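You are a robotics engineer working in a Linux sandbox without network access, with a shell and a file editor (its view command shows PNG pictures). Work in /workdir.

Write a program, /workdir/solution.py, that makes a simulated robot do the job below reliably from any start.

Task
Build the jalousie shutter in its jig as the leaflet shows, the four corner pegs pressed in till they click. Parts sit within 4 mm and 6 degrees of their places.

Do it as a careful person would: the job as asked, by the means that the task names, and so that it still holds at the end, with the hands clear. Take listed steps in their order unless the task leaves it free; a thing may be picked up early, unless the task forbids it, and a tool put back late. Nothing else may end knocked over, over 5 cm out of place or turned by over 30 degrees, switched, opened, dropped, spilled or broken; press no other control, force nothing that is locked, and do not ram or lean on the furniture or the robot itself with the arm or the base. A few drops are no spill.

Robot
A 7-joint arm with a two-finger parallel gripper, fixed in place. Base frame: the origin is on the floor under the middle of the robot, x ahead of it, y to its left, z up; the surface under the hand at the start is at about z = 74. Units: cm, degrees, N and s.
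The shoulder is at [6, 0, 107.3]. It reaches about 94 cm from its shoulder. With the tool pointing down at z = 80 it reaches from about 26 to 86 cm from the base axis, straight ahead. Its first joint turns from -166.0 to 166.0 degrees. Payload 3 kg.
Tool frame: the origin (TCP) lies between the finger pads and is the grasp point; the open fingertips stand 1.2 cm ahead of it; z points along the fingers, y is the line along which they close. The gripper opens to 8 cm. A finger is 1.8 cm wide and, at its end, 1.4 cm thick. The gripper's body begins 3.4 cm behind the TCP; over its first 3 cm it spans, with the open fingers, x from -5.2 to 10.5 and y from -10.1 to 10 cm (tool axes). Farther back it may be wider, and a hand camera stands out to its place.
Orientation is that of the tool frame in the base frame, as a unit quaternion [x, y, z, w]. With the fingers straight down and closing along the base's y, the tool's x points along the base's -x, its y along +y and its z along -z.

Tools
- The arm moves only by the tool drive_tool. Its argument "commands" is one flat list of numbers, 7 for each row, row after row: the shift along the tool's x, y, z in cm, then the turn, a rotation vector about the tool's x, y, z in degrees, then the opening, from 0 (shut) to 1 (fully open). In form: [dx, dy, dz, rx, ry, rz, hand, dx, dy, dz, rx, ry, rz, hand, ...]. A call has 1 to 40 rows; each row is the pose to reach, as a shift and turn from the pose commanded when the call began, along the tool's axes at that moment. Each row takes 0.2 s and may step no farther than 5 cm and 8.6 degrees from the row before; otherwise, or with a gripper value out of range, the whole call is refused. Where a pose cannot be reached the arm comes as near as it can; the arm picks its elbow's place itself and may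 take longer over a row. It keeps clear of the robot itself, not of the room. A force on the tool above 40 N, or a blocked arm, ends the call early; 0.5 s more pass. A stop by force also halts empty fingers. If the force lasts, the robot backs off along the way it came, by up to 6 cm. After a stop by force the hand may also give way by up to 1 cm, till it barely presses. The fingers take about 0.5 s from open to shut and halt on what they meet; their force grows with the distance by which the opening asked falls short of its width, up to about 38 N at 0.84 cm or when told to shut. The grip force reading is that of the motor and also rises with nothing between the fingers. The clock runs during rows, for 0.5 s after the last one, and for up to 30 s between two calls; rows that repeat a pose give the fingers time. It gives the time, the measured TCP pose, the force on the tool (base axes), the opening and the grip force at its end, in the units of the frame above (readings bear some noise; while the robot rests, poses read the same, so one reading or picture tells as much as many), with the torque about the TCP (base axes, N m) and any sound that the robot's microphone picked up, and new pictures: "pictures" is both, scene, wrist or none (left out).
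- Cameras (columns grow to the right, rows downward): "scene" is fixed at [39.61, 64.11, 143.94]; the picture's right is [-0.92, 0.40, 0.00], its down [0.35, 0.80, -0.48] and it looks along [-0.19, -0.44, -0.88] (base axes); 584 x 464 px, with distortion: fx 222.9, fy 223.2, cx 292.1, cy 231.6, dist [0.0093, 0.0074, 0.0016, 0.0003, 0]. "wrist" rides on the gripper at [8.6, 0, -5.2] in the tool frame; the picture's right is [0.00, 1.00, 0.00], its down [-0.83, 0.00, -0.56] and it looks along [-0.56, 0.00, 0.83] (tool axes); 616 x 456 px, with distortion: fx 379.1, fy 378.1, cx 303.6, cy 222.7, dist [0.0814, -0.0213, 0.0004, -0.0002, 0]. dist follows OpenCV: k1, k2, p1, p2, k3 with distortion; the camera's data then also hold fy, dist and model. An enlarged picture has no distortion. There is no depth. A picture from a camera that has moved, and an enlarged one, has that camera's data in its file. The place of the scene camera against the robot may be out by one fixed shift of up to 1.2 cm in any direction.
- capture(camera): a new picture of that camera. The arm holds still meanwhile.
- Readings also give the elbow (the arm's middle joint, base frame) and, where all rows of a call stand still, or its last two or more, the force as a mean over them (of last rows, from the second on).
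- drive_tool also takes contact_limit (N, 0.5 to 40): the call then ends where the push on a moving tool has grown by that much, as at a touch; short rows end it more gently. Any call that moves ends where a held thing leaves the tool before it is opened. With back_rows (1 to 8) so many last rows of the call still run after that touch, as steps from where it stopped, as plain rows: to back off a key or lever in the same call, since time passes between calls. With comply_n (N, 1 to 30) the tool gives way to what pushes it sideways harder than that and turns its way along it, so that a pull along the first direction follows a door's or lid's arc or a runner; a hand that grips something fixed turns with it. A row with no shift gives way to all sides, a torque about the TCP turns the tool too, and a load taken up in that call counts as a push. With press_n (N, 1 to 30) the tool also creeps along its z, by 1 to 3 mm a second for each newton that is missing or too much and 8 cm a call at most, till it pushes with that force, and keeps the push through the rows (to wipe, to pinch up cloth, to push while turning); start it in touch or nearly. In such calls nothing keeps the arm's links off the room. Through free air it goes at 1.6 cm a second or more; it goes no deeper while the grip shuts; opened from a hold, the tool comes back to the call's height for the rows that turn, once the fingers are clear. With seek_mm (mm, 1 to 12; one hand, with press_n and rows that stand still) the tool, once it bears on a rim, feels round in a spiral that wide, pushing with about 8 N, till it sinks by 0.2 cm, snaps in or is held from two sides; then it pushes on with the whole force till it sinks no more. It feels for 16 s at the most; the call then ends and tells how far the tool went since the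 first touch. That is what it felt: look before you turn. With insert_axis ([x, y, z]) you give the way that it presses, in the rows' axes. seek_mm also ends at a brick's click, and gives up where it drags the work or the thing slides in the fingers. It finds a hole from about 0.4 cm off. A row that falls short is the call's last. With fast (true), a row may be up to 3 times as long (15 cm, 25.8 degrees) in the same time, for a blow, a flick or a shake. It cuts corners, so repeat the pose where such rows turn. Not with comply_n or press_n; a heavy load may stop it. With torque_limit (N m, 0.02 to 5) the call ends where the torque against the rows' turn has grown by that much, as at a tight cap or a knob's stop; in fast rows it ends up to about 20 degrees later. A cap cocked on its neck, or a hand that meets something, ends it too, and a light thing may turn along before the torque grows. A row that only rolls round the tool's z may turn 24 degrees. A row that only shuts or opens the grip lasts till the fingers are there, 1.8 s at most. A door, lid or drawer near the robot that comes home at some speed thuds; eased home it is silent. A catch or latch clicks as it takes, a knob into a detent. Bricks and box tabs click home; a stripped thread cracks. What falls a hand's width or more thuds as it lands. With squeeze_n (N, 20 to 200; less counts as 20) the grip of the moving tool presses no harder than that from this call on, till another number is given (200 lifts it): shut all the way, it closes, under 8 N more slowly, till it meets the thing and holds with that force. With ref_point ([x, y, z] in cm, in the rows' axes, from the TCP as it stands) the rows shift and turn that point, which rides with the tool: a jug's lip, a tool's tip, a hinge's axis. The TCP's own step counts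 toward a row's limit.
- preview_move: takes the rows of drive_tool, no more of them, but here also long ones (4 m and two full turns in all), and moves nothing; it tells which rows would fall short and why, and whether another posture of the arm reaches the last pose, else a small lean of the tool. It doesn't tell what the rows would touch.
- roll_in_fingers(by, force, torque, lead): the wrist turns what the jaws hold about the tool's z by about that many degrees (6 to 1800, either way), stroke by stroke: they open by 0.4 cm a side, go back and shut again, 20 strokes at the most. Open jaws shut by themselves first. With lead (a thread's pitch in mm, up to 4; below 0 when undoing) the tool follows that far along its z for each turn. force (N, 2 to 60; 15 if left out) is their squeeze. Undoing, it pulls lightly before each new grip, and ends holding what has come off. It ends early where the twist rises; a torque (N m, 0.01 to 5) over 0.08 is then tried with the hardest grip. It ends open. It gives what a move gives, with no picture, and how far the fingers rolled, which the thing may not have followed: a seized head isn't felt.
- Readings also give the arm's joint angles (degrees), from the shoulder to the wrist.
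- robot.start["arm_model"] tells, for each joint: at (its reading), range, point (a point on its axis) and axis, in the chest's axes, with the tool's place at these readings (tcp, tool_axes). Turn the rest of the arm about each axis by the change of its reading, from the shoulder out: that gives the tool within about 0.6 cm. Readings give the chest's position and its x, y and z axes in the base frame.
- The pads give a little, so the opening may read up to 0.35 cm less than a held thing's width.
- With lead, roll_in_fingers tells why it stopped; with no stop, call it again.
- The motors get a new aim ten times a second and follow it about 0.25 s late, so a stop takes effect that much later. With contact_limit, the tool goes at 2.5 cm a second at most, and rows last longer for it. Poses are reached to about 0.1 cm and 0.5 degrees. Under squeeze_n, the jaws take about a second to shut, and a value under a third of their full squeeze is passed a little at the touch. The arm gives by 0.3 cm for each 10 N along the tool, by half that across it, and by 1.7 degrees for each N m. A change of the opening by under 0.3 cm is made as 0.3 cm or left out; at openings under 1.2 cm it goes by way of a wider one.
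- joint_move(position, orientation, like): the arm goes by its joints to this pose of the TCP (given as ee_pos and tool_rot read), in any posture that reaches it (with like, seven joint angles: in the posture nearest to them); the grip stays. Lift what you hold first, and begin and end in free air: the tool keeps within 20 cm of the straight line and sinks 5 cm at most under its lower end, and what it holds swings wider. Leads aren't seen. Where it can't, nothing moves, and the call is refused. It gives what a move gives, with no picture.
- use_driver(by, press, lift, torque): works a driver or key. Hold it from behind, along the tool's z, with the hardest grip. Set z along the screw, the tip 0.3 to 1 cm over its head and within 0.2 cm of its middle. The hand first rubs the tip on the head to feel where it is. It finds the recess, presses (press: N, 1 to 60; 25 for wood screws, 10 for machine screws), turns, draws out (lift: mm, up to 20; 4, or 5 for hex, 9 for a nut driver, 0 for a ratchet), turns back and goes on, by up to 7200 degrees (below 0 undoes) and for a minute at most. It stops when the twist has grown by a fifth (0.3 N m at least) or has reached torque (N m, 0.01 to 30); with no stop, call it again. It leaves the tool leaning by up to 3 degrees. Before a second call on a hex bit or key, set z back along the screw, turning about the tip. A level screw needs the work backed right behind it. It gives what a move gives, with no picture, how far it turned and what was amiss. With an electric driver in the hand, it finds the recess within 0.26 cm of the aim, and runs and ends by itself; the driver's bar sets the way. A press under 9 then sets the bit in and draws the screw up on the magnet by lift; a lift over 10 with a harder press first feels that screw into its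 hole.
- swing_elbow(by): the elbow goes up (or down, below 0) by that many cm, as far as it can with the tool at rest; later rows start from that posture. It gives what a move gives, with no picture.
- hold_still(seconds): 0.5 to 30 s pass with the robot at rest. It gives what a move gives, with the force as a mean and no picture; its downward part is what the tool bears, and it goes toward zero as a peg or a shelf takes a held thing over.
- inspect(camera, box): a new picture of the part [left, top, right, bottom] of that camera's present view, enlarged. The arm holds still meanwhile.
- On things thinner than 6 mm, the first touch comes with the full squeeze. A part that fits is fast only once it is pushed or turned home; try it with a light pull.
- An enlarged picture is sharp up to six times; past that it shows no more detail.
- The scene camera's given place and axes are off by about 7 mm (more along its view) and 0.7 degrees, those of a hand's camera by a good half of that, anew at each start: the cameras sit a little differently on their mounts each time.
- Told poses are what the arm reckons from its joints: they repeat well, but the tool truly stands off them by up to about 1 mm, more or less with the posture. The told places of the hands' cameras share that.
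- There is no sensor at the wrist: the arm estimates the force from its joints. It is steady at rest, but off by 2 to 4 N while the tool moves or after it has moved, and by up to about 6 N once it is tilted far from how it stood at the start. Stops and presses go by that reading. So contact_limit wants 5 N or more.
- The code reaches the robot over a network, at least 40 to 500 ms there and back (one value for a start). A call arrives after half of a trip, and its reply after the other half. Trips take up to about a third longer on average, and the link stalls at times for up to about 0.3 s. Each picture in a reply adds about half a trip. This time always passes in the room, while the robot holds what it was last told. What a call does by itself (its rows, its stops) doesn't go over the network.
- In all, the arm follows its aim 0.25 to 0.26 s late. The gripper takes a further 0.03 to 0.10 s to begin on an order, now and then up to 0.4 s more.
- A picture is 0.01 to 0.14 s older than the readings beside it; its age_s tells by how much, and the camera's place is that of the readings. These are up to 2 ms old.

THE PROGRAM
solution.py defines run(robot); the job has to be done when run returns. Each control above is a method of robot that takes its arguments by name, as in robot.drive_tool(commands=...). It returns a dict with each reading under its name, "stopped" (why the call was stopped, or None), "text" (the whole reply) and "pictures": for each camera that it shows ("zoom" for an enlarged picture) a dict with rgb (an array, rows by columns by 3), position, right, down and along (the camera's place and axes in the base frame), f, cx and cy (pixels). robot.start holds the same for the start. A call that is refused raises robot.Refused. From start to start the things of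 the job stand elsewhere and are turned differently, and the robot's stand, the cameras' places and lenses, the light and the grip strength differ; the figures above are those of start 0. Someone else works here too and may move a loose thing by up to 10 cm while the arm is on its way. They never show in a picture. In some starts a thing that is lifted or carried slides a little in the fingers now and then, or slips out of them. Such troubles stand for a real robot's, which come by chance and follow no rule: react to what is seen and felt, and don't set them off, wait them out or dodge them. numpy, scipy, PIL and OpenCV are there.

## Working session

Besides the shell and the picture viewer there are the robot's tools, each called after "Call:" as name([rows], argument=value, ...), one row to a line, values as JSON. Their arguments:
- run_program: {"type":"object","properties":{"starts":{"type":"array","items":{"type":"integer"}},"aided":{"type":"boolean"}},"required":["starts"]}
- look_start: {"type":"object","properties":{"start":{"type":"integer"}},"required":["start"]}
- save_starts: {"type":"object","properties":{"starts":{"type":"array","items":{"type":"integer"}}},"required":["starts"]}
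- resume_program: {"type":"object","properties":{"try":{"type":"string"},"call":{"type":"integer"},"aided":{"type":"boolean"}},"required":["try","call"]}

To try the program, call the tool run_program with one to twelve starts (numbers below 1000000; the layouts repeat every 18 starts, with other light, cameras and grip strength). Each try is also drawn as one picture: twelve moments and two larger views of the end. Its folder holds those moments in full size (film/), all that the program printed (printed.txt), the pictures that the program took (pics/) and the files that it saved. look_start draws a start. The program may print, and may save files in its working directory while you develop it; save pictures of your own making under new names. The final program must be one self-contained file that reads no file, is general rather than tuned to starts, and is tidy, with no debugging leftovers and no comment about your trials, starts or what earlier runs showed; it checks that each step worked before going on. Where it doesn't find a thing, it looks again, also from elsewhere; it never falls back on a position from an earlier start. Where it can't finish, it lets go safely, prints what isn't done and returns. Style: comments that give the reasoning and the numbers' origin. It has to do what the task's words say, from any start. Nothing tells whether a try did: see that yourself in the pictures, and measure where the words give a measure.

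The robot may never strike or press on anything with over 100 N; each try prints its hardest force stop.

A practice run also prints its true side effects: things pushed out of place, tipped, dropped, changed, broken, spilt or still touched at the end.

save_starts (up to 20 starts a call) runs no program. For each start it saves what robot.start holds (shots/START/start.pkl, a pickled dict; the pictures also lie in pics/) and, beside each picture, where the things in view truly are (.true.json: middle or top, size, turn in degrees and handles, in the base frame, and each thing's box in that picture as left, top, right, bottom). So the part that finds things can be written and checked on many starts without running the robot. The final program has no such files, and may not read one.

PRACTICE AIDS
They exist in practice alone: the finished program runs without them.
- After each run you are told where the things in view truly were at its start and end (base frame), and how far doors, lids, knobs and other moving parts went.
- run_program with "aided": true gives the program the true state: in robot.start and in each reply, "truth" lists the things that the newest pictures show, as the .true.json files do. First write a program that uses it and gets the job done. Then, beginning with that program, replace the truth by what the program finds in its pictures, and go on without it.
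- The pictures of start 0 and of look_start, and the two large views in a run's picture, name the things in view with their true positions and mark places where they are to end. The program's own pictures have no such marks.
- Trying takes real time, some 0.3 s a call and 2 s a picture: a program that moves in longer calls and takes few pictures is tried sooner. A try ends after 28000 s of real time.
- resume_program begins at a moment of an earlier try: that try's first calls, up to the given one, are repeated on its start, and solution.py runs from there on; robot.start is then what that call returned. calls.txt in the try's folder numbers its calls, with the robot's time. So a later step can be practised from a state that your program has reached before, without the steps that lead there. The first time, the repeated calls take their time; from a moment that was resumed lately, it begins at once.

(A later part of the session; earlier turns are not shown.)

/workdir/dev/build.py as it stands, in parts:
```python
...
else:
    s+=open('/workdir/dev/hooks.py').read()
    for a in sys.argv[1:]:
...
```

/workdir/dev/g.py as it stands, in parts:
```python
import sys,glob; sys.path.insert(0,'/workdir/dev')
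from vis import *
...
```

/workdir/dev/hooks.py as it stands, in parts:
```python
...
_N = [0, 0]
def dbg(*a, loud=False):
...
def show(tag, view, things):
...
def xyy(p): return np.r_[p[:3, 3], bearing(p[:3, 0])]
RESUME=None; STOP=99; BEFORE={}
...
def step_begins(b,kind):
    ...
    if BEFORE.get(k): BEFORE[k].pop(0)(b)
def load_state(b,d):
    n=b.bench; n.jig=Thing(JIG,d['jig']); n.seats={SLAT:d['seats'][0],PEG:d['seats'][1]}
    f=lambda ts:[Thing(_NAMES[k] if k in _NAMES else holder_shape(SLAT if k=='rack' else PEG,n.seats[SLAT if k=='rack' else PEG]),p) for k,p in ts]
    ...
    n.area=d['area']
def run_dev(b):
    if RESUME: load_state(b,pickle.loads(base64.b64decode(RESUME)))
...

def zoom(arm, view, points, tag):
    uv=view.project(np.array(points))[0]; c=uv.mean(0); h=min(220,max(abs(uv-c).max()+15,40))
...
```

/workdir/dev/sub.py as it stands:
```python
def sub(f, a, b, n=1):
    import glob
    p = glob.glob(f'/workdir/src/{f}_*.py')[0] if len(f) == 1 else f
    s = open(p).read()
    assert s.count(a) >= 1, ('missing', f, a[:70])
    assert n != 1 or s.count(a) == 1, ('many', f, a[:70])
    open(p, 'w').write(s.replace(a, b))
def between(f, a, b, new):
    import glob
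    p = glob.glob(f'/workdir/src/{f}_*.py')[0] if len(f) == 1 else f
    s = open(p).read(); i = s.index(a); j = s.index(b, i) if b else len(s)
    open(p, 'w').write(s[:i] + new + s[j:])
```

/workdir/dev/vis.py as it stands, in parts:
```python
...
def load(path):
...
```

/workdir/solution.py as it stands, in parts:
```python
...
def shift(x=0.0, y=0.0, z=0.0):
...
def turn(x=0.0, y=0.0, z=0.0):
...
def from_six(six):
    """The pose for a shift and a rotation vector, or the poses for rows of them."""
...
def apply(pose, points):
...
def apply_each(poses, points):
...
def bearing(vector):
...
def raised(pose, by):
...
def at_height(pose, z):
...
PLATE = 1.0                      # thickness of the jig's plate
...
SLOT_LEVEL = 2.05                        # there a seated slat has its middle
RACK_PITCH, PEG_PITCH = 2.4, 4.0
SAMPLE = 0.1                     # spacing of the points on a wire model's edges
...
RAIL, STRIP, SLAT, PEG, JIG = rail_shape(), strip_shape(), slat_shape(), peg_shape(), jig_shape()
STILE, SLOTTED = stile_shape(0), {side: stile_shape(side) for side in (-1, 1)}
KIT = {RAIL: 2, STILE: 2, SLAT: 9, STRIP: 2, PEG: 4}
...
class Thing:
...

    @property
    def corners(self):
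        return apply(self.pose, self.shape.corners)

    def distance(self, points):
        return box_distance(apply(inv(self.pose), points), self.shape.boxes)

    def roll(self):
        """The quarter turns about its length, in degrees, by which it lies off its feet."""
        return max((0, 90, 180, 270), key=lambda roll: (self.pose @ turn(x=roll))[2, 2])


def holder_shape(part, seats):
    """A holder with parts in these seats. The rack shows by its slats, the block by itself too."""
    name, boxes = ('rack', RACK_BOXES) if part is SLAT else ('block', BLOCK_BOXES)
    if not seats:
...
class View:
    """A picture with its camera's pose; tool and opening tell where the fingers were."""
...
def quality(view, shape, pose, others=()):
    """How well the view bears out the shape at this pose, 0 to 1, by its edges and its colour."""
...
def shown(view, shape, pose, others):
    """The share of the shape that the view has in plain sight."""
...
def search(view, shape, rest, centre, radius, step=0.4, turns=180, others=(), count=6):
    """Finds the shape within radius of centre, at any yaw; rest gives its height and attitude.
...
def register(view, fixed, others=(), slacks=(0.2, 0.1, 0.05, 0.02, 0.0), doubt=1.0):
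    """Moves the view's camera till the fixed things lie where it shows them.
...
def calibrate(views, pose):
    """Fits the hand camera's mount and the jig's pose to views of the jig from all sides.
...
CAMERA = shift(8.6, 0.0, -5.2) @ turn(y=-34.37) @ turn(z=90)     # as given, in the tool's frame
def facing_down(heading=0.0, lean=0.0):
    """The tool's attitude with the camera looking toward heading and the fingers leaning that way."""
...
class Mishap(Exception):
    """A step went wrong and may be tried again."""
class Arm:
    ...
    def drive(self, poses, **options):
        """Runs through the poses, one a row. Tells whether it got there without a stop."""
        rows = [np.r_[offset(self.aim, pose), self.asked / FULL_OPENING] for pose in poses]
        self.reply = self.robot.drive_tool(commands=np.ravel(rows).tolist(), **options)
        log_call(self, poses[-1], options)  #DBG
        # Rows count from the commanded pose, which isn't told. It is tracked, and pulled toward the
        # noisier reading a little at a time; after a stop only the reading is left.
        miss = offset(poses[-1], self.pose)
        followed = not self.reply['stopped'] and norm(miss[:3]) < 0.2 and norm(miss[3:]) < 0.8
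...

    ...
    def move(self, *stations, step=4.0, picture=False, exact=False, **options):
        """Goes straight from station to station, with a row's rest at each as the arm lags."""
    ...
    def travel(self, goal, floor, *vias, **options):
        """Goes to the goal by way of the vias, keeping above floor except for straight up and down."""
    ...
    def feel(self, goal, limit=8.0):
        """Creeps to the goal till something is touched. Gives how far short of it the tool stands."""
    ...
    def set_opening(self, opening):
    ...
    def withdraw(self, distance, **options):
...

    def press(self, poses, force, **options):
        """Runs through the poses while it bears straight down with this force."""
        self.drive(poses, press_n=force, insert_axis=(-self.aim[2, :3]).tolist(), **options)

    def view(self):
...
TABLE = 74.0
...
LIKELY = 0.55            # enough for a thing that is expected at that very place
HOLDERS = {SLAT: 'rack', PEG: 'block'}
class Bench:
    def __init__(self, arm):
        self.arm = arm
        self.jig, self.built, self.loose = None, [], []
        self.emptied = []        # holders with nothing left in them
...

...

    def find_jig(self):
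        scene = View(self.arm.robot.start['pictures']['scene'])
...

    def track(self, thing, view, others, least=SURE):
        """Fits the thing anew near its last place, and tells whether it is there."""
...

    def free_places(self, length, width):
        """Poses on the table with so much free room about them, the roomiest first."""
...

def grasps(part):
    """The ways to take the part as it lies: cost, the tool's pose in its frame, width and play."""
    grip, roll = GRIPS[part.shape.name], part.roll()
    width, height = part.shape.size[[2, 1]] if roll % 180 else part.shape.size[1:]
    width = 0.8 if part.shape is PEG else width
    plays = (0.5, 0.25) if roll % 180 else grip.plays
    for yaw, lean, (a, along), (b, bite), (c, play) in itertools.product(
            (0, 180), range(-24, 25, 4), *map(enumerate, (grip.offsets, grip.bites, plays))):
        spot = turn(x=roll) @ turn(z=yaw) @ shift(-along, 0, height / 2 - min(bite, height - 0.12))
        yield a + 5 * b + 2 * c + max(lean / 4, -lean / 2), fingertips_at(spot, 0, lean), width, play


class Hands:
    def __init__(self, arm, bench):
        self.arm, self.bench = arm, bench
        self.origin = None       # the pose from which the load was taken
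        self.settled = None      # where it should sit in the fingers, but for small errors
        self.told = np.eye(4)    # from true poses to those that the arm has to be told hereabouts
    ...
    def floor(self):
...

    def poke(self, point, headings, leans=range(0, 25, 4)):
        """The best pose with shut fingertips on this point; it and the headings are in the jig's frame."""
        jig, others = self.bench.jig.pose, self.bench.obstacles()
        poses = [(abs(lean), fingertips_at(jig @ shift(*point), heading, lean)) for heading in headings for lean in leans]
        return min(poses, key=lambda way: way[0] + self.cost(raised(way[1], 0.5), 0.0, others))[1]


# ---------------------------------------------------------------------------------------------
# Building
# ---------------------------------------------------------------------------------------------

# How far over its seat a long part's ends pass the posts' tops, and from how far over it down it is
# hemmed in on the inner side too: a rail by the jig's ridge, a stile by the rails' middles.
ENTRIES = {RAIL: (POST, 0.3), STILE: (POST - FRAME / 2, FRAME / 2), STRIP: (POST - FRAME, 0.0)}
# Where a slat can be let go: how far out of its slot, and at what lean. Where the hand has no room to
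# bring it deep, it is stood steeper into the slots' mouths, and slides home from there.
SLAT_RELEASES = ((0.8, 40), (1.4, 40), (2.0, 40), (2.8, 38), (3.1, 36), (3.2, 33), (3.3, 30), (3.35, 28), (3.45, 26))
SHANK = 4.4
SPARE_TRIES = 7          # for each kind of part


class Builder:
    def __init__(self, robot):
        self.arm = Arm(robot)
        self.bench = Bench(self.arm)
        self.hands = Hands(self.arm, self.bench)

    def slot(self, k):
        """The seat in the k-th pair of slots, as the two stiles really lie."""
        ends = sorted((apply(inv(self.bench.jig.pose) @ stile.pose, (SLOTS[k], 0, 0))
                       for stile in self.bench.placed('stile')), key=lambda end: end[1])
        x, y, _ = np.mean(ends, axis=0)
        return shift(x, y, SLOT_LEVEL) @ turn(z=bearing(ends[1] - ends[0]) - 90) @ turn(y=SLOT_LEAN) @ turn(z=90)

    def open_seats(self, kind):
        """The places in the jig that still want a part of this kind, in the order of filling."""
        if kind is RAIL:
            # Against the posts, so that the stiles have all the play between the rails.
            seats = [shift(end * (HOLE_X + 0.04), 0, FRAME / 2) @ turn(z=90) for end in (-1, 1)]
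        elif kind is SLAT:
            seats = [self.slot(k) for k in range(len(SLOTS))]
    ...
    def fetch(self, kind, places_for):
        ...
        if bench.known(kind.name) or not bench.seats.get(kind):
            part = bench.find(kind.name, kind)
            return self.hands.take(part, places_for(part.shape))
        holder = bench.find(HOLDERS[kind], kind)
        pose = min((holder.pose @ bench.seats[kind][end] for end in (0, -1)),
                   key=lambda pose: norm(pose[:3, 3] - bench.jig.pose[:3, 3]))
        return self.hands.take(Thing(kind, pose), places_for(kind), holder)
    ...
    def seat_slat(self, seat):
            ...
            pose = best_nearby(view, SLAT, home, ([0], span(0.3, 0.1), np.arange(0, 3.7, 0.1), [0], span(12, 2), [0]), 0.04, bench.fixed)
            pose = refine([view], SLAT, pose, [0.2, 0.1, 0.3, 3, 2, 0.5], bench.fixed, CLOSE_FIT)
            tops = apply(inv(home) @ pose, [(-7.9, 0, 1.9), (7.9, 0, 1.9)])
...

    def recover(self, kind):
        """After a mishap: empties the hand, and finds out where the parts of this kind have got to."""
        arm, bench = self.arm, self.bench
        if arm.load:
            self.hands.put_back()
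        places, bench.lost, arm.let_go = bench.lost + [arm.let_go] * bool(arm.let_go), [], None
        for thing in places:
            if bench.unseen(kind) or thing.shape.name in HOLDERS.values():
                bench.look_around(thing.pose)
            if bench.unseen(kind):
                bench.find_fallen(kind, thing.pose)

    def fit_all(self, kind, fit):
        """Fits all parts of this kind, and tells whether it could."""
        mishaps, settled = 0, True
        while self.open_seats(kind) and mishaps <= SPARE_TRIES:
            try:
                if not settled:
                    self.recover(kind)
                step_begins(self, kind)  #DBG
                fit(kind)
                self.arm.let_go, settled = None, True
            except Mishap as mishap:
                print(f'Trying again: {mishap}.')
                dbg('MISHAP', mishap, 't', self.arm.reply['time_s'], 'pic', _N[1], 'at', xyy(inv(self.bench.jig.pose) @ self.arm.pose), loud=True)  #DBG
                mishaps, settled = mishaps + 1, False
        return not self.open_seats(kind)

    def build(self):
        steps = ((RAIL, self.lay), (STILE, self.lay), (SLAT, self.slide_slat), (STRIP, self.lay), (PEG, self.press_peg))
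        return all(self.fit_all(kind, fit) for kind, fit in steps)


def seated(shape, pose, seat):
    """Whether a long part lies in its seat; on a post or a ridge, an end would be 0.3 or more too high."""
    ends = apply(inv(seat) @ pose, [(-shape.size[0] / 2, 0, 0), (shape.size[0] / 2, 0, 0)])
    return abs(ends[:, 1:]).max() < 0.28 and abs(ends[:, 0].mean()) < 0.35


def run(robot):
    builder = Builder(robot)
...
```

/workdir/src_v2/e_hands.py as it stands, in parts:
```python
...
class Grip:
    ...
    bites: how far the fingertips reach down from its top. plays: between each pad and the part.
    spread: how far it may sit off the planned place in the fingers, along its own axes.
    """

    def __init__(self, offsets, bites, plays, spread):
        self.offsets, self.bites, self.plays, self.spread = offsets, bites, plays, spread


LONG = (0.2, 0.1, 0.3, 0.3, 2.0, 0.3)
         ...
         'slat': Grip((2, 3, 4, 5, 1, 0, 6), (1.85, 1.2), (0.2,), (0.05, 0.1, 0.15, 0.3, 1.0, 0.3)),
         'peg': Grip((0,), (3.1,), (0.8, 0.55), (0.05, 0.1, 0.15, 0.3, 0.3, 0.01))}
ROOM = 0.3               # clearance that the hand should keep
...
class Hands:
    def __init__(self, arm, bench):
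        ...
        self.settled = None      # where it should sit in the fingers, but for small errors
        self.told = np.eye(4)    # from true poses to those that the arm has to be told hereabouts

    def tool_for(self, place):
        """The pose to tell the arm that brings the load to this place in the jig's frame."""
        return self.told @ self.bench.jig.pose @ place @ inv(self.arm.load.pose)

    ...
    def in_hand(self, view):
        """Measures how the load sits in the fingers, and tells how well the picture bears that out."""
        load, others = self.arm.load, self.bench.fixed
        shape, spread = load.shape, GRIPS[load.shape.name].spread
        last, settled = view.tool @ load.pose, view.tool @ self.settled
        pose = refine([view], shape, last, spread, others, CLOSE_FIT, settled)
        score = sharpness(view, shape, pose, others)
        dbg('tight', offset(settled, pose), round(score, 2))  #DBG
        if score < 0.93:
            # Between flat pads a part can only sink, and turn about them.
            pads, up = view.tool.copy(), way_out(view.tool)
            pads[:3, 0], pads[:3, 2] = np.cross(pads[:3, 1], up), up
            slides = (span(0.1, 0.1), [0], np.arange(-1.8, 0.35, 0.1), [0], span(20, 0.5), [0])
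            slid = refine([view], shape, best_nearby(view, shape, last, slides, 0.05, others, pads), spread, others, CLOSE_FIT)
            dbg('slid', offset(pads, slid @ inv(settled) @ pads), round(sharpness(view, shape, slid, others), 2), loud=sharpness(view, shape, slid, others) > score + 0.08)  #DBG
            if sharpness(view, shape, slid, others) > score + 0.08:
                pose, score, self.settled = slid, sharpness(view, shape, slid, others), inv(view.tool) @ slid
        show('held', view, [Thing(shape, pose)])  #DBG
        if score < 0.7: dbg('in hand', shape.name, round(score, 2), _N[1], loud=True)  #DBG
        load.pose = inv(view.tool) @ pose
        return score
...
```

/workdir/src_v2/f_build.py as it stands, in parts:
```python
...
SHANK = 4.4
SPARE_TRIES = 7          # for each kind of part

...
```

View /workdir/v/a.png

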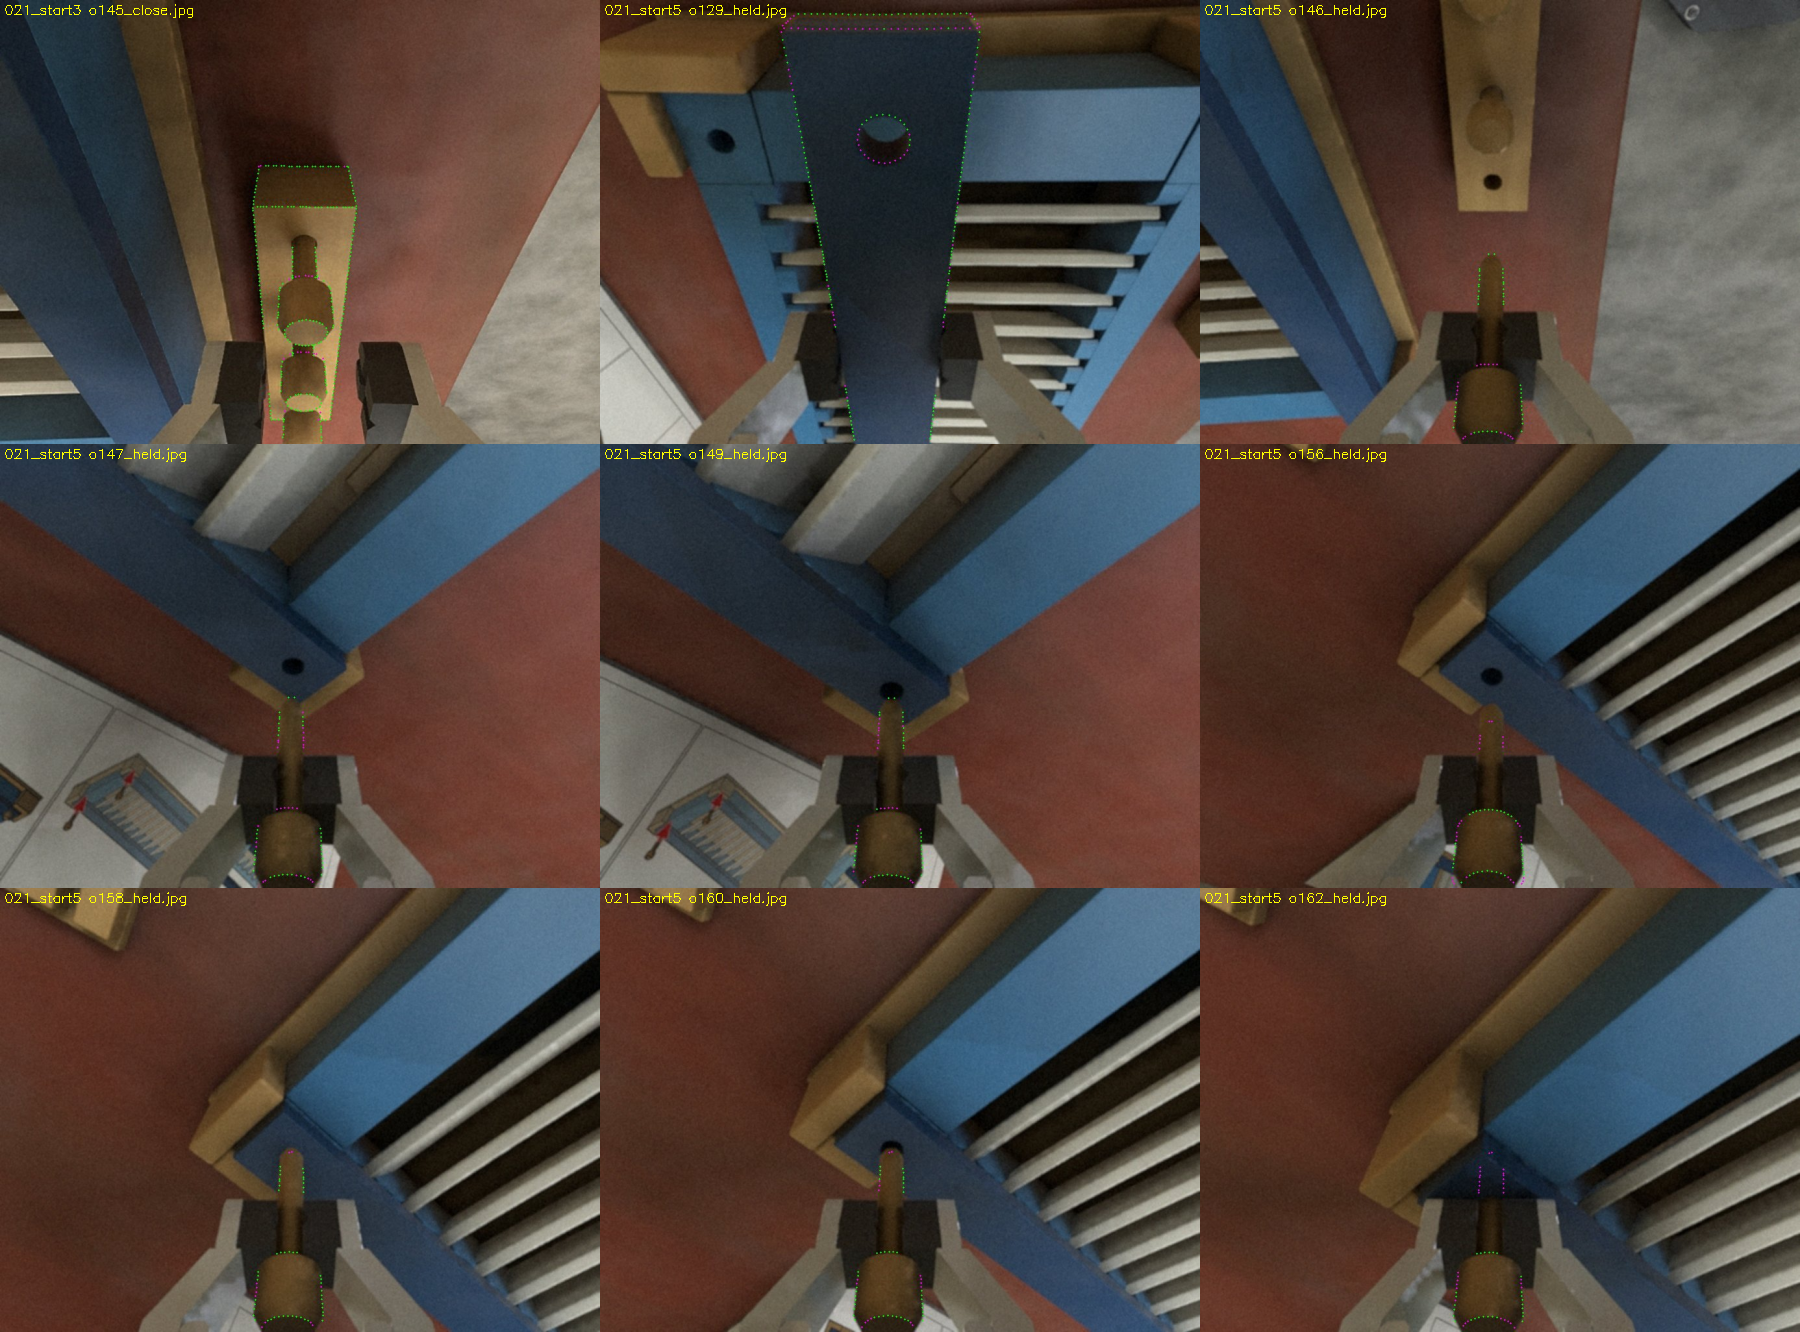

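```bash
cd /workdir; python3 - <<'EOF'
import sys; sys.path.insert(0,'/workdir/dev')
from sub import *
sub('e',"""    spread: how far it may sit off the planned place in the fingers, along its own axes.
    \"\"\"

    def __init__(self, offsets, bites, plays, spread):
        self.offsets, self.bites, self.plays, self.spread = offsets, bites, plays, spread
""","""    spread: how far it may sit off the planned place in the fingers, along its own axes.
    proof: how much better the picture has to fit before it is believed to have turned in them.
    \"\"\"

    def __init__(self, offsets, bites, plays, spread, proof=0.08):
        self.offsets, self.bites, self.plays, self.spread, self.proof = offsets, bites, plays, spread, proof
""")
sub('e',"""         'peg': Grip((0,), (3.1,), (0.8, 0.55), (0.05, 0.1, 0.15, 0.3, 0.3, 0.01))}""",
"""         # By its shank, with the head just over the pads. Their groove keeps it in line.
         'peg': Grip((0,), (3.3,), (0.8, 0.55), (0.05, 0.1, 0.15, 0.3, 0.3, 0.01), 0.25)}""")
between('e',"        load, others = self.arm.load, self.bench.fixed","        show('held'","""        load, others = self.arm.load, self.bench.fixed
        shape, grip = load.shape, GRIPS[load.shape.name]
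        last, settled = view.tool @ load.pose, view.tool @ self.settled
        pose = refine([view], shape, last, grip.spread, others, CLOSE_FIT, settled)
        score = sharpness(view, shape, pose, others)
        dbg('tight', offset(settled, pose), round(score, 2))  #DBG
        # Between flat pads a part can only sink or be pushed up, and turn about them.
        pads, up = view.tool.copy(), way_out(view.tool)
        pads[:3, 0], pads[:3, 2] = np.cross(pads[:3, 1], up), up
        for along, swing, proof in ((0, 0, 0.06), (0.1, 20, grip.proof)):
            if score + proof < 1:
                slides = (span(along, 0.1), [0], np.arange(-1.8, 0.65, 0.1), [0], span(swing, 0.5), [0])
                slid = best_nearby(view, shape, last, slides, 0.05, others, pads)
                slid = refine([view], shape, slid, grip.spread, others, CLOSE_FIT)
                dbg('slid', offset(pads, slid @ inv(settled) @ pads), round(score, 2), round(sharpness(view, shape, slid, others), 2), loud=sharpness(view, shape, slid, others) > score + proof)  #DBG
                if sharpness(view, shape, slid, others) > score + proof:
                    pose, score, self.settled = slid, sharpness(view, shape, slid, others), inv(view.tool) @ slid
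""")
sub('e',"if score < 0.7: dbg","if score < 0.55: dbg")
EOF
for s in 1 3 4 5; do grep -A1 "^slat check" runs/021_start$s/log.txt | grep -v '^--' | paste - - | awk '{print $(NF-3), $(NF-1)}' | tr '\n' ' '; echo; done; python3 dev/g.py 3 600 021:3@'o0[4-7]*_slat.jpg' 021:5@'o0[4-5]*_slat.jpg'
```

```text
0.98 o049_slat 0.8 o058_slat 0.81 o067_slat 0.78 o076_slat 0.77 o085_slat 0.77 o094_slat 0.88 o103_slat 0.77 o112_slat 0.8 o121_slat 
0.81 o054_slat 0.61 o063_slat 0.62 o072_slat 0.82 o081_slat 0.65 o090_slat 0.89 o099_slat 0.7 o108_slat 0.72 o117_slat 0.97 o126_slat 
0.93 o049_slat 0.97 o058_slat 0.74 o067_slat 0.99 o076_slat 0.99 o085_slat 1.0 o094_slat 0.85 o103_slat 0.83 o112_slat 0.95 o121_slat 
0.98 o052_slat 0.72 o061_slat 0.58 o070_slat 0.72 o079_slat 0.73 o088_slat 0.76 o097_slat 0.74 o106_slat 0.99 o115_slat 0.99 o126_slat 
```

View /workdir/v/a.png

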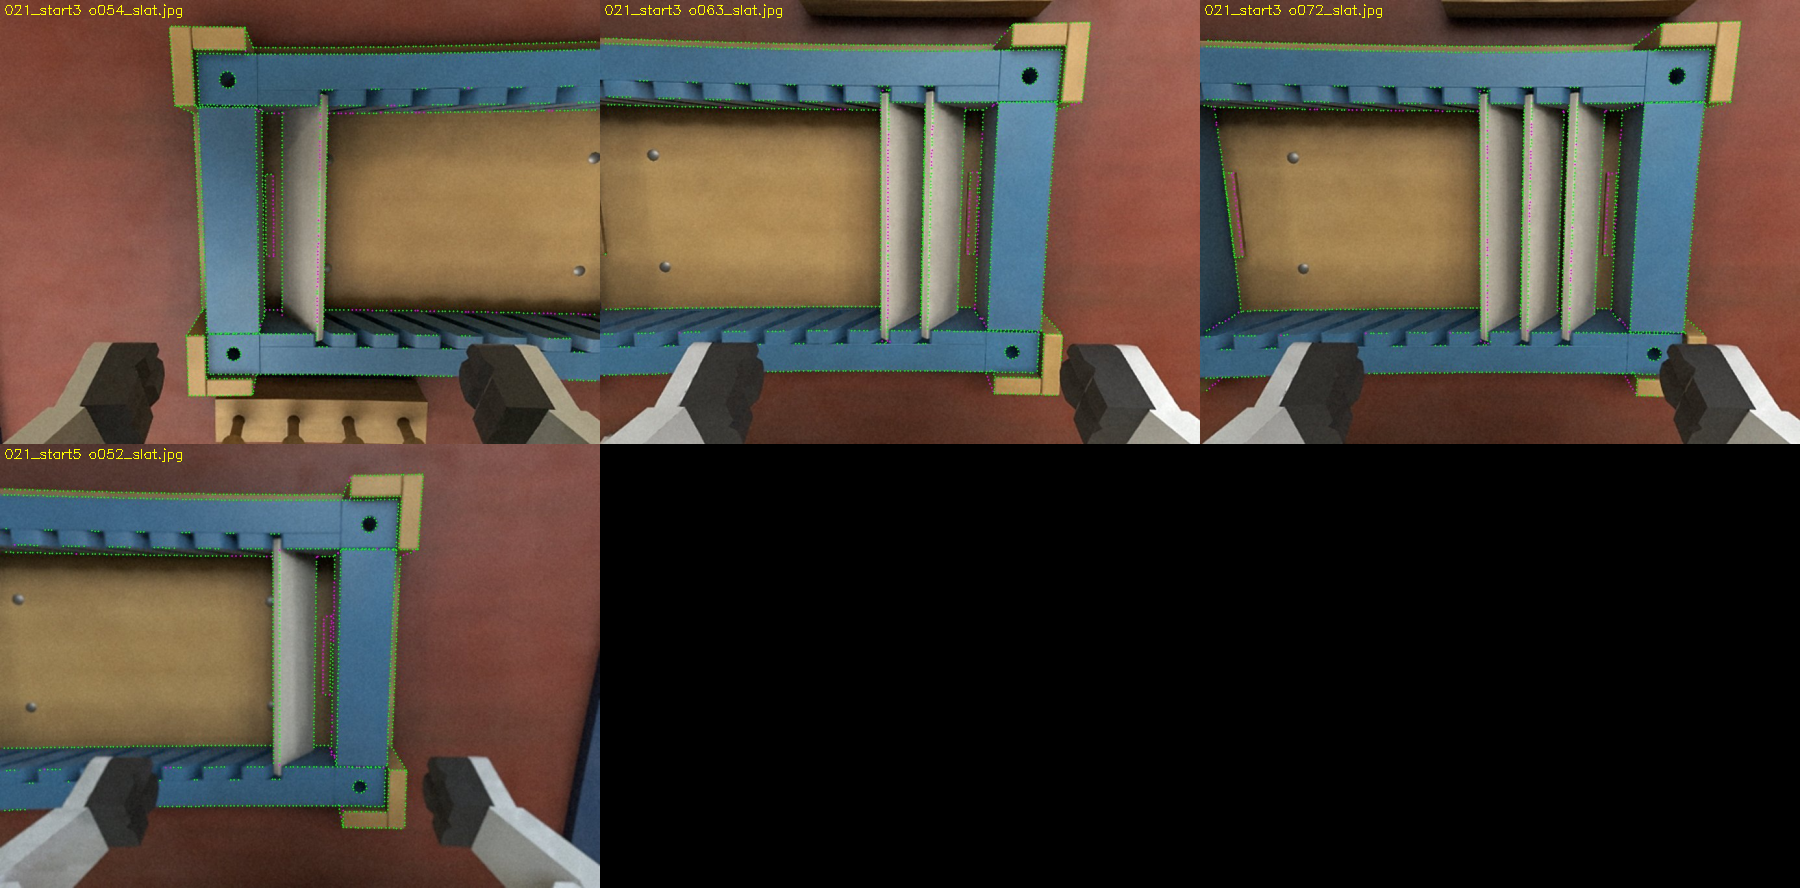

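```bash
cd /workdir; grep -n "proof" src/e_hands.py | head; grep -n "best_nearby(view, SLAT" src/f_build.py; ls runs | tail -5
```

```text
11:    proof: how much better the picture has to fit before it is believed to have turned in them.
14:    def __init__(self, offsets, bites, plays, spread, proof=0.08):
15:        self.offsets, self.bites, self.plays, self.spread, self.proof = offsets, bites, plays, spread, proof
136:        for along, swing, proof in ((0, 0, 0.06), (0.1, 20, grip.proof)):
137:            if score + proof < 1:
141:                dbg('slid', offset(pads, slid @ inv(settled) @ pads), round(score, 2), round(sharpness(view, shape, slid, others), 2), loud=sharpness(view, shape, slid, others) > score + proof)  #DBG
142:                if sharpness(view, shape, slid, others) > score + proof:
167:            pose = best_nearby(view, SLAT, home, ([0], span(0.3, 0.1), np.arange(0, 3.7, 0.1), [0], span(12, 2), [0]), 0.04, bench.fixed)
020_start4
021_start1
021_start3
021_start4
021_start5
```

```bash
cd /workdir; python3 - <<'EOF'
import sys; sys.path.insert(0,'/workdir/dev')
from sub import *
# ---- shapes
sub('a',"""        return max((0, 90, 180, 270), key=lambda roll: (self.pose @ turn(x=roll))[2, 2])
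""","""        return max((0, 90, 180, 270), key=lambda roll: (self.pose @ turn(x=roll))[2, 2])

    def section(self):
        \"\"\"Its width and height as it lies.\"\"\"
        return self.shape.size[[2, 1]] if self.roll() % 180 else self.shape.size[1:]
""")
# ---- arm
sub('c',"""        self.reply = self.robot.drive_tool(commands=np.ravel(rows).tolist(), **options)
""","""        try:
            self.reply = self.robot.drive_tool(commands=np.ravel(rows).tolist(), **options)
        except self.robot.Refused as refusal:
            raise Mishap(f'the arm refused a move ({refusal})') from refusal
""")
sub('c',"""    def press(self, poses, force, **options):
        \"\"\"Runs through the poses while it bears straight down with this force.\"\"\"
        self.drive(poses, press_n=force, insert_axis=(-self.aim[2, :3]).tolist(), **options)
""","""    def press(self, poses, force, way=-Z, **options):
        \"\"\"Runs through the poses while it bears this way with this force.\"\"\"
        self.drive(poses, press_n=force, insert_axis=(way @ self.aim[:3, :3]).tolist(), **options)
""")
# ---- bench
sub('d',"""    @property
    def table(self):
        return self.jig.pose[2, 3] - PLATE

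""","")
sub('d',"        self.arm = arm\n","        self.arm, self.table = arm, TABLE\n")
between('d',"    def find_jig(self):","    def track(self","""    def spot_jig(self):
        \"\"\"Finds the jig in the scene picture, and makes sure of it with the hand camera. Gives that view.\"\"\"
        robot, first, rest = self.arm.robot, self.arm.aim, shift(z=TABLE + PLATE)
        for swing in (0, -35, 35, -70):
            # Swung aside, the arm hides something else, and the hand camera sees another part of the table.
            views = [self.look(turn(z=swing) @ first)] if swing else []
            views.append(View((robot.capture(camera='scene') if swing else robot.start)['pictures']['scene']))
            for _, pose in itertools.chain(*(search(view, JIG, rest, (0, 0), 95, step=1.5, count=3)[:2] for view in views)):
                away = pose[:2, 1] @ (pose[:2, 3] - self.arm.shoulder[:2]) > 0
                self.jig = Thing(JIG, at_height(pose @ turn(z=180 * (not away)), TABLE + PLATE))
                view = self.look_at((0, 0, 0), 36, [90])
                for score, pose in search(view, JIG, rest, self.jig.pose[:3, 3], 4, step=0.7, count=2):
                    dbg('spot', round(score, 2), loud=score < 0.7)  #DBG
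                    if score > 0.4:
                        self.jig.pose = pose @ turn(z=180 * (pose[:3, 0] @ self.jig.pose[:3, 0] < 0))
                        return view
        raise Mishap('the jig is not to be seen')

    def explore(self):
        \"\"\"Finds the jig, calibrates the hand camera on it and looks for the parts on either side.\"\"\"
        self.arm.mount = np.eye(4)
        views = [self.spot_jig(), self.look_at((30, 0, 0), 42, [80]), self.look_at((0, -3, 0), 35, [90], [15, 5])]
        views += [self.look(self.jig.pose @ shift(0, -4, 24) @ facing_down(heading)) for heading in (60, 160, 260)]
        views.append(self.look_at((-29, 0, 0), 44, [270]))
        self.arm.mount, self.jig.pose = calibrate(views, self.jig.pose)
        dbg('mount', offset(np.eye(4), self.arm.mount), 'jig', xyy(self.jig.pose))  #DBG
        if np.median([quality(view, JIG, self.jig.pose) for view in views]) < LIKELY:
            raise Mishap('the views of the jig do not agree')
        self.table = self.jig.pose[2, 3] - PLATE
        for view in (views[1], views[6], views[0], views[5]):
            view.pose, view.tool = view.told @ self.arm.mount, view.told @ inv(CAMERA)
            self.survey(view)
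        self.area = cv2.convexHull(np.vstack([thing.corners[:, :2] for thing in self.besides()]).astype(np.float32))

""")
between('d',"    def free_places(self",None,"""    def seek(self, kind):
        \"\"\"Looks for the parts of this kind, and for holders, where they were lost or let go.\"\"\"
        lost, self.lost, self.arm.let_go = self.lost + [self.arm.let_go] * bool(self.arm.let_go), [], None
        for thing in lost:
            if self.unseen(kind) or thing.shape.name in HOLDERS.values():
                self.look_around(thing.pose)
            if self.unseen(kind):
                self.find_fallen(kind, thing.pose)

    # -- Free room -------------------------------------------------------------------------

    def sites(self, length):
        \"\"\"Frames all over the table, in the jig's frame, with room for this length along their y.\"\"\"
        frames = from_six(list(itertools.product(range(-50, 51, 2), range(-22, 9, 2), [-PLATE], [0], [0], range(0, 360, 15))))
        ends = apply_each(frames, np.array([-Y, Y]) * 0.42 * length)
        on_table = [all(cv2.pointPolygonTest(self.area, tuple(end[:2]), False) > 0 for end in pair)
                    for pair in apply(self.jig.pose, ends)]
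        # The leaflet stands behind the jig, from y = 14 on.
        return frames[on_table & (ends[..., 1].max(1) < 12)]

    def room(self, frames, points, part):
        \"\"\"For each frame, how near its points come to anything but the part.\"\"\"
        points = apply_each(self.jig.pose @ frames, points).reshape(-1, 3)
        return np.min([thing.distance(points) for thing in self.besides(part)], axis=0).reshape(len(frames), -1).min(1)


""")
# ---- hands
between('e',"def grasps(part):","class Hands","""def grasps(part):
    \"\"\"The ways to take the part as it lies: cost, the tool's pose in its frame, width and play.\"\"\"
    grip, roll, (width, height) = GRIPS[part.shape.name], part.roll(), part.section()
    if part.shape is PEG and part.pose[2, 2] < 0.7:
        # A lying peg is taken with the fingers leaning toward its tip as far as the camera allows.
        frame = turn(z=bearing(part.pose[2, :3])) @ turn(y=90) @ turn(z=180)
        for lean, along in itertools.product((-28, -24, -20), (0.1, -0.4)):
            yield lean + 28 - along, fingertips_at(frame @ shift(along, 0, -0.45), 0, lean), SHANK_WIDTH, 0.6
        return
    width, plays = (SHANK_WIDTH if part.shape is PEG else width), ((0.5, 0.25) if roll % 180 else grip.plays)
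    for yaw, lean, (a, along), (b, bite), (c, play) in itertools.product(
            (0, 180), range(-24, 25, 4), *map(enumerate, (grip.offsets, grip.bites, plays))):
        spot = turn(x=roll) @ turn(z=yaw) @ shift(-along, 0, height / 2 - min(bite, height - 0.12))
        yield a + 5 * b + 2 * c + max(lean / 4, -lean / 2), fingertips_at(spot, 0, lean), width, play


""")
sub('a',"RACK_PITCH, PEG_PITCH","SHANK, SHANK_WIDTH = 4.4, 0.8             # of a peg\nRACK_PITCH, PEG_PITCH")
sub('f',"SHANK = 4.4\n","")
between('e',"    def poke(self",None,"""    def poke(self, point, headings, leans=range(0, 25, 4)):
        \"\"\"The best pose with shut fingertips on this point; it and the headings are in the jig's frame.\"\"\"
        jig, others = self.bench.jig.pose, self.bench.obstacles()
        poses = [(abs(lean), fingertips_at(jig @ shift(*point), heading, lean)) for heading in headings for lean in leans]
        return min(poses, key=lambda way: way[0] + self.cost(raised(way[1], 0.5), 0.0, others))[1]

    # -- Parts that have fallen over -------------------------------------------------------

    def stand_up(self, part):
        \"\"\"Turns a part that lies on its side or back by a quarter turn toward its feet.

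        The hand is too wide to do that with the part in its grip. So the shut fingers push its near
        side along an arc: a thick part tips over its far edge, and a slat rises against a corner post.
        A site is a frame on the table at that edge or post, with x along the push.
        \"\"\"
        arm, bench, jig, shape = self.arm, self.bench, self.bench.jig.pose, part.shape
        (width, height), length, others = part.section(), shape.size[0], bench.obstacles(part)
        # Rails and stiles are pushed on the side where their top is.
        gap, poses = 0.2 * (shape is SLAT), [turn(z=yaw) @ turn(x=-part.roll()) for yaw in (90, -90)]
        poses = [shift(-width / 2 - gap, 0, height / 2) @ pose for pose in poses if shape in (SLAT, STRIP) or pose[0, 2] < 0.5]
        if shape is SLAT:
            # At the near corners, where one end stands out past the jig and can be grasped afterwards.
            sites = np.array([shift(end * x, -y, -PLATE) @ turn(z=yaw) for end in (-1, 1)
                              for x, y, yaw in ((16.2, 11.4, 90), (18.4, 9.2, 90 + 90 * end))])
            angles, low, ahead, swept = np.radians(np.linspace(0, 55, 24)), 0.15, -height, -0.6
        else:
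            sites = bench.sites(length)
            angles, low, ahead, swept = np.linspace(0, np.arctan2(width, height) + 0.3, 24), height - 0.6, height - 0.6, height
        arc = [shift(ahead * np.sin(a) - width * np.cos(a) - 0.9, 0, low * np.cos(a) + width * np.sin(a)) for a in angles]
        outline = np.array(list(itertools.product(np.linspace(-width, swept, 4), np.linspace(-0.5, 0.5, 25) * length, [0.5])))

        def fingers(site):
            \"\"\"The cost of the push at this site, and its rows; the first stands back from the part.\"\"\"
            ways = [[fingertips_at(jig @ site @ pose, heading) for pose in (shift(x=-0.7) @ arc[0], *arc)] for heading in (0, 180)]
            return min(((max(self.cost(row, 0.0, others) for row in rows[::8]), rows) for rows in ways), key=lambda way: way[0])

        def usable(sites):
            rooms = bench.room(sites, outline, part)
            return [site for site in sites[np.argsort(-rooms)[:min(20, (rooms > 0.3).sum())]] if fingers(site)[0] < 8]

        def own_sites(pose):
            sites = [inv(jig) @ pose @ inv(way) for way in poses]
            return [shift(*site[:2, 3], -PLATE) @ turn(z=bearing(site[:3, 0])) for site in sites
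                    if abs(site[2, 3] + PLATE) < 0.3 and site[2, 2] > 0.999]

        site = next(iter(usable(np.array(own_sites(part.pose))) if own_sites(part.pose) and shape is not SLAT else ()), None)
        if site is None:
            pairs = list(itertools.product(usable(sites), poses))
            places = [site @ pose for site, pose in pairs]
            place = self.take(part, places)
            site = next(pair[0] for pair, other in zip(pairs, places) if other is place)
            self.set_down(place)
        else:
            bench.lose(part)
        rows = [self.told @ row for row in fingers(site)[1]] if arm.let_go else fingers(site)[1]
        dbg('stand up', shape.name, part.roll(), xyy(site), loud=True)  #DBG
        arm.asked = 0.0
        arm.travel(raised(rows[0], height + 1), bench.top + 2.3, exact=True)
        if arm.feel(rows[0], 6.0) < 0.25:
            if shape is SLAT:
                arm.feel(rows[1], 6.0)
                arm.press(rows[1:2] * 3 + rows[1:] + rows[-1:] * 10, 6.0, (jig @ site)[:3, 0])
            else:
                arm.drive(rows[1:] + rows[-1:], contact_limit=15)
            show('pushed', arm.view(), [])  #DBG
            arm.move(shift(*(-0.8 * (jig @ site)[:3, 0])) @ arm.aim, step=0.5)
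        arm.withdraw(4.0)


""")
# ---- builder
sub('f',"""            part = bench.find(kind.name, kind)
            return""","""            part = bench.find(kind.name, kind)
            if part.roll() and kind is not PEG:
                self.hands.stand_up(part)
                raise Mishap(f'the {kind.name} had fallen over and had to be turned')
            return""")
sub('f',"([0], span(0.3, 0.1), np.arange(0, 3.7, 0.1), [0], span(12, 2), [0])","([0], [0], np.arange(0, 3.7, 0.1), [0], span(12, 1), [0])")
sub('f',"[0.2, 0.1, 0.3, 3, 2, 0.5], bench.fixed, CLOSE_FIT","[0.2, 0.04, 0.3, 3, 2, 0.5], bench.fixed, CLOSE_FIT")
between('f',"    def recover(self",None,'''    def recover(self, kind):
        """After a mishap: empties the hand, and finds out where the parts of this kind have got to."""
        bench = self.bench
        if self.arm.load:
            self.hands.put_back()
        bench.seek(kind)
        # A part that turns out to be in a seat, or well on its way into one, stays there.
        for part, seat in itertools.product(bench.known(kind.name), self.open_seats(kind)):
            place = inv(bench.jig.pose @ seat) @ part.pose
            foot = apply(place, -part.shape.size[2] / 2 * Z)
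            if kind in HOLDERS and norm(foot[:2]) < 0.5 and foot[2] < 1.2 and place[2, 2] > 0.9:
                bench.lose(part)
                (self.seat_slat if kind is SLAT else self.seat_peg)(seat)
            elif kind not in HOLDERS and not part.roll() and seated(part.shape, place, np.eye(4)):
                bench.loose.remove(part)
                bench.built.append(part)

    def fit_all(self, kind, fit):
        """Fits all parts of this kind, and tells whether it could."""
        mishaps, troubled = 0, False
        while self.open_seats(kind) and mishaps <= SPARE_TRIES:
            try:
                if troubled:
                    self.recover(kind)
                else:
                    step_begins(self, kind)  #DBG
                    fit(kind)
                self.arm.let_go, troubled = None, False
            except Mishap as mishap:
                print(f'Looking again, as {mishap}.')
                dbg('MISHAP', 't', self.arm.reply['time_s'], 'pic', _N[1], 'at', xyy(inv(self.bench.jig.pose) @ self.arm.pose), loud=True)  #DBG
                mishaps, troubled = mishaps + 1, True
        return not self.open_seats(kind)

    def build(self):
        for spare in (2, 1, 0):
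            try:
                self.bench.explore() if not RESUME else load_state(self)  #DBG
                break  #DBG
                self.bench.explore()
                break
            except Mishap:
                if not spare:
                    raise
        for kind, fit in ((RAIL, self.lay), (STILE, self.lay), (SLAT, self.slide_slat), (STRIP, self.lay), (PEG, self.press_peg)):
            if not self.fit_all(kind, fit):
                raise Mishap(f'the tries for the {kind.name}s are used up')

    def leave(self):
        """Sets down what is still held, takes the hand clear, and gives what the last look shows undone."""
        arm, bench = self.arm, self.bench
        undone = [f'{count - len(bench.placed(kind.name))} {kind.name}(s) not fitted'
                  for kind, count in KIT.items() if len(bench.placed(kind.name)) < count]
        try:
            if arm.load:
                self.hands.put_back()
            if bench.built:
                view = bench.look_at((0, 0, 2), 33, [90, 270])
                register(view, bench.fixed)
                show('last', view, bench.fixed)  #DBG
                dbg('last', [round(sharpness(view, part.shape, part.pose, bench.besides(part), 0.2), 2) for part in bench.built], loud=True)  #DBG
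                undone += [f'a {part.shape.name} not seen in its place' for part in bench.built
                           if shown(view, part.shape, part.pose, bench.besides(part)) > 0.8
                           and sharpness(view, part.shape, part.pose, bench.besides(part), 0.2) < 0.4]
        except Mishap as mishap:
            undone.append(str(mishap))
            if arm.load:
                # It is let go where it stands, but not before it rests on something.
                arm.feel(at_height(arm.aim, bench.table), 6.0)
                self.hands.release(arm.reply['opening'] + 1.0)
        return undone


def seated(shape, pose, seat):
    """Whether a long part lies in its seat; on a post or a ridge, an end would be 0.3 or more too high."""
    ends = apply(inv(seat) @ pose, [(-shape.size[0] / 2, 0, 0), (shape.size[0] / 2, 0, 0)])
    return abs(ends[:, 1:]).max() < 0.28 and abs(ends[:, 0].mean()) < 0.35


def run(robot):
    builder = Builder(robot)
    try:
        builder.build()
    except Mishap as mishap:
        print(f'Giving up, as {mishap}.')
    except _Stop: return  #DBG
    undone = builder.leave()
    print('Not done: ' + '; '.join(undone) + '.' if undone else 'The shutter is built and its four pegs are home.')
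    dbg('end', builder.arm.reply['time_s'], round(time.process_time()), loud=True)  #DBG
''')
between('/workdir/dev/hooks.py',"def run_dev(b):","def zoom",'''def drop(kind, place, roll=0):
    """dev: takes a part of this kind and lets it go at a jig-frame pose"""
    def go(b):
        b.fetch(kind, lambda shape: [place, place @ turn(z=180)])
        b.arm.travel(b.hands.tool_for(place), b.hands.floor())
        b.arm.set_opening(7.0); b.arm.withdraw(3)
        raise Mishap('it was dropped on purpose')
    return go

''')
sub('/workdir/dev/hooks.py',"def load_state(b,d):\n","def load_state(b):\n    d=pickle.loads(base64.b64decode(RESUME)); b.bench.table=d['jig'][2,3]-PLATE\n")
EOF
python3 dev/build.py final && grep -n "dbg\|show(" solution.py | head; python3 dev/build.py; grep -h "^mount" runs/021*/log.txt
```

```text
1671 lines
1781 lines
mount [-0.04  0.09  0.39  0.24  0.06 -0.03] jig [ 41.01  55.26  75.   -44.98]
mount [-0.42 -0.19  0.19 -0.4  -0.07 -0.18] jig [ 40.97  55.25  74.95 -44.96]
mount [ 0.07 -0.24 -0.39 -0.11  0.02  0.18] jig [ 68.03   9.95  75.02 -90.  ]
mount [ 0.26  0.28 -0.89  0.05 -0.33  0.09] jig [ 40.9   55.15  74.86 -44.96]
```

```bash
cd /workdir; python3 - <<'EOF'
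import sys; sys.path.insert(0,'/workdir/dev')
from sub import *
sub('e',"""        else:
            bench.lose(part)
        rows = [self.told @ row for row in fingers(site)[1]] if arm.let_go else fingers(site)[1]
""","""        else:
            self.told = np.eye(4)
            bench.lose(part)
        rows = [self.told @ row for row in fingers(site)[1]]
""")
sub('f',"SPARE_TRIES = 7  ","SPARE_TRIES = 10 ")
EOF
cat > dev/d1.py <<'EOF'
BEFORE={0:[drop(RAIL, shift(0,0,9)@turn(z=20)@turn(x=55))], 2:[drop(STILE, shift(-24,0,10)@turn(z=90)@turn(x=55))], 4:[drop(SLAT, shift(3,0,9)@turn(z=70)@turn(x=30))], 5:[drop(SLAT, shift(25,-15,7)@turn(z=20)@turn(x=20))]}
STOP=7
EOF
python3 dev/build.py dev/d1.py
```

```text
1786 lines
```

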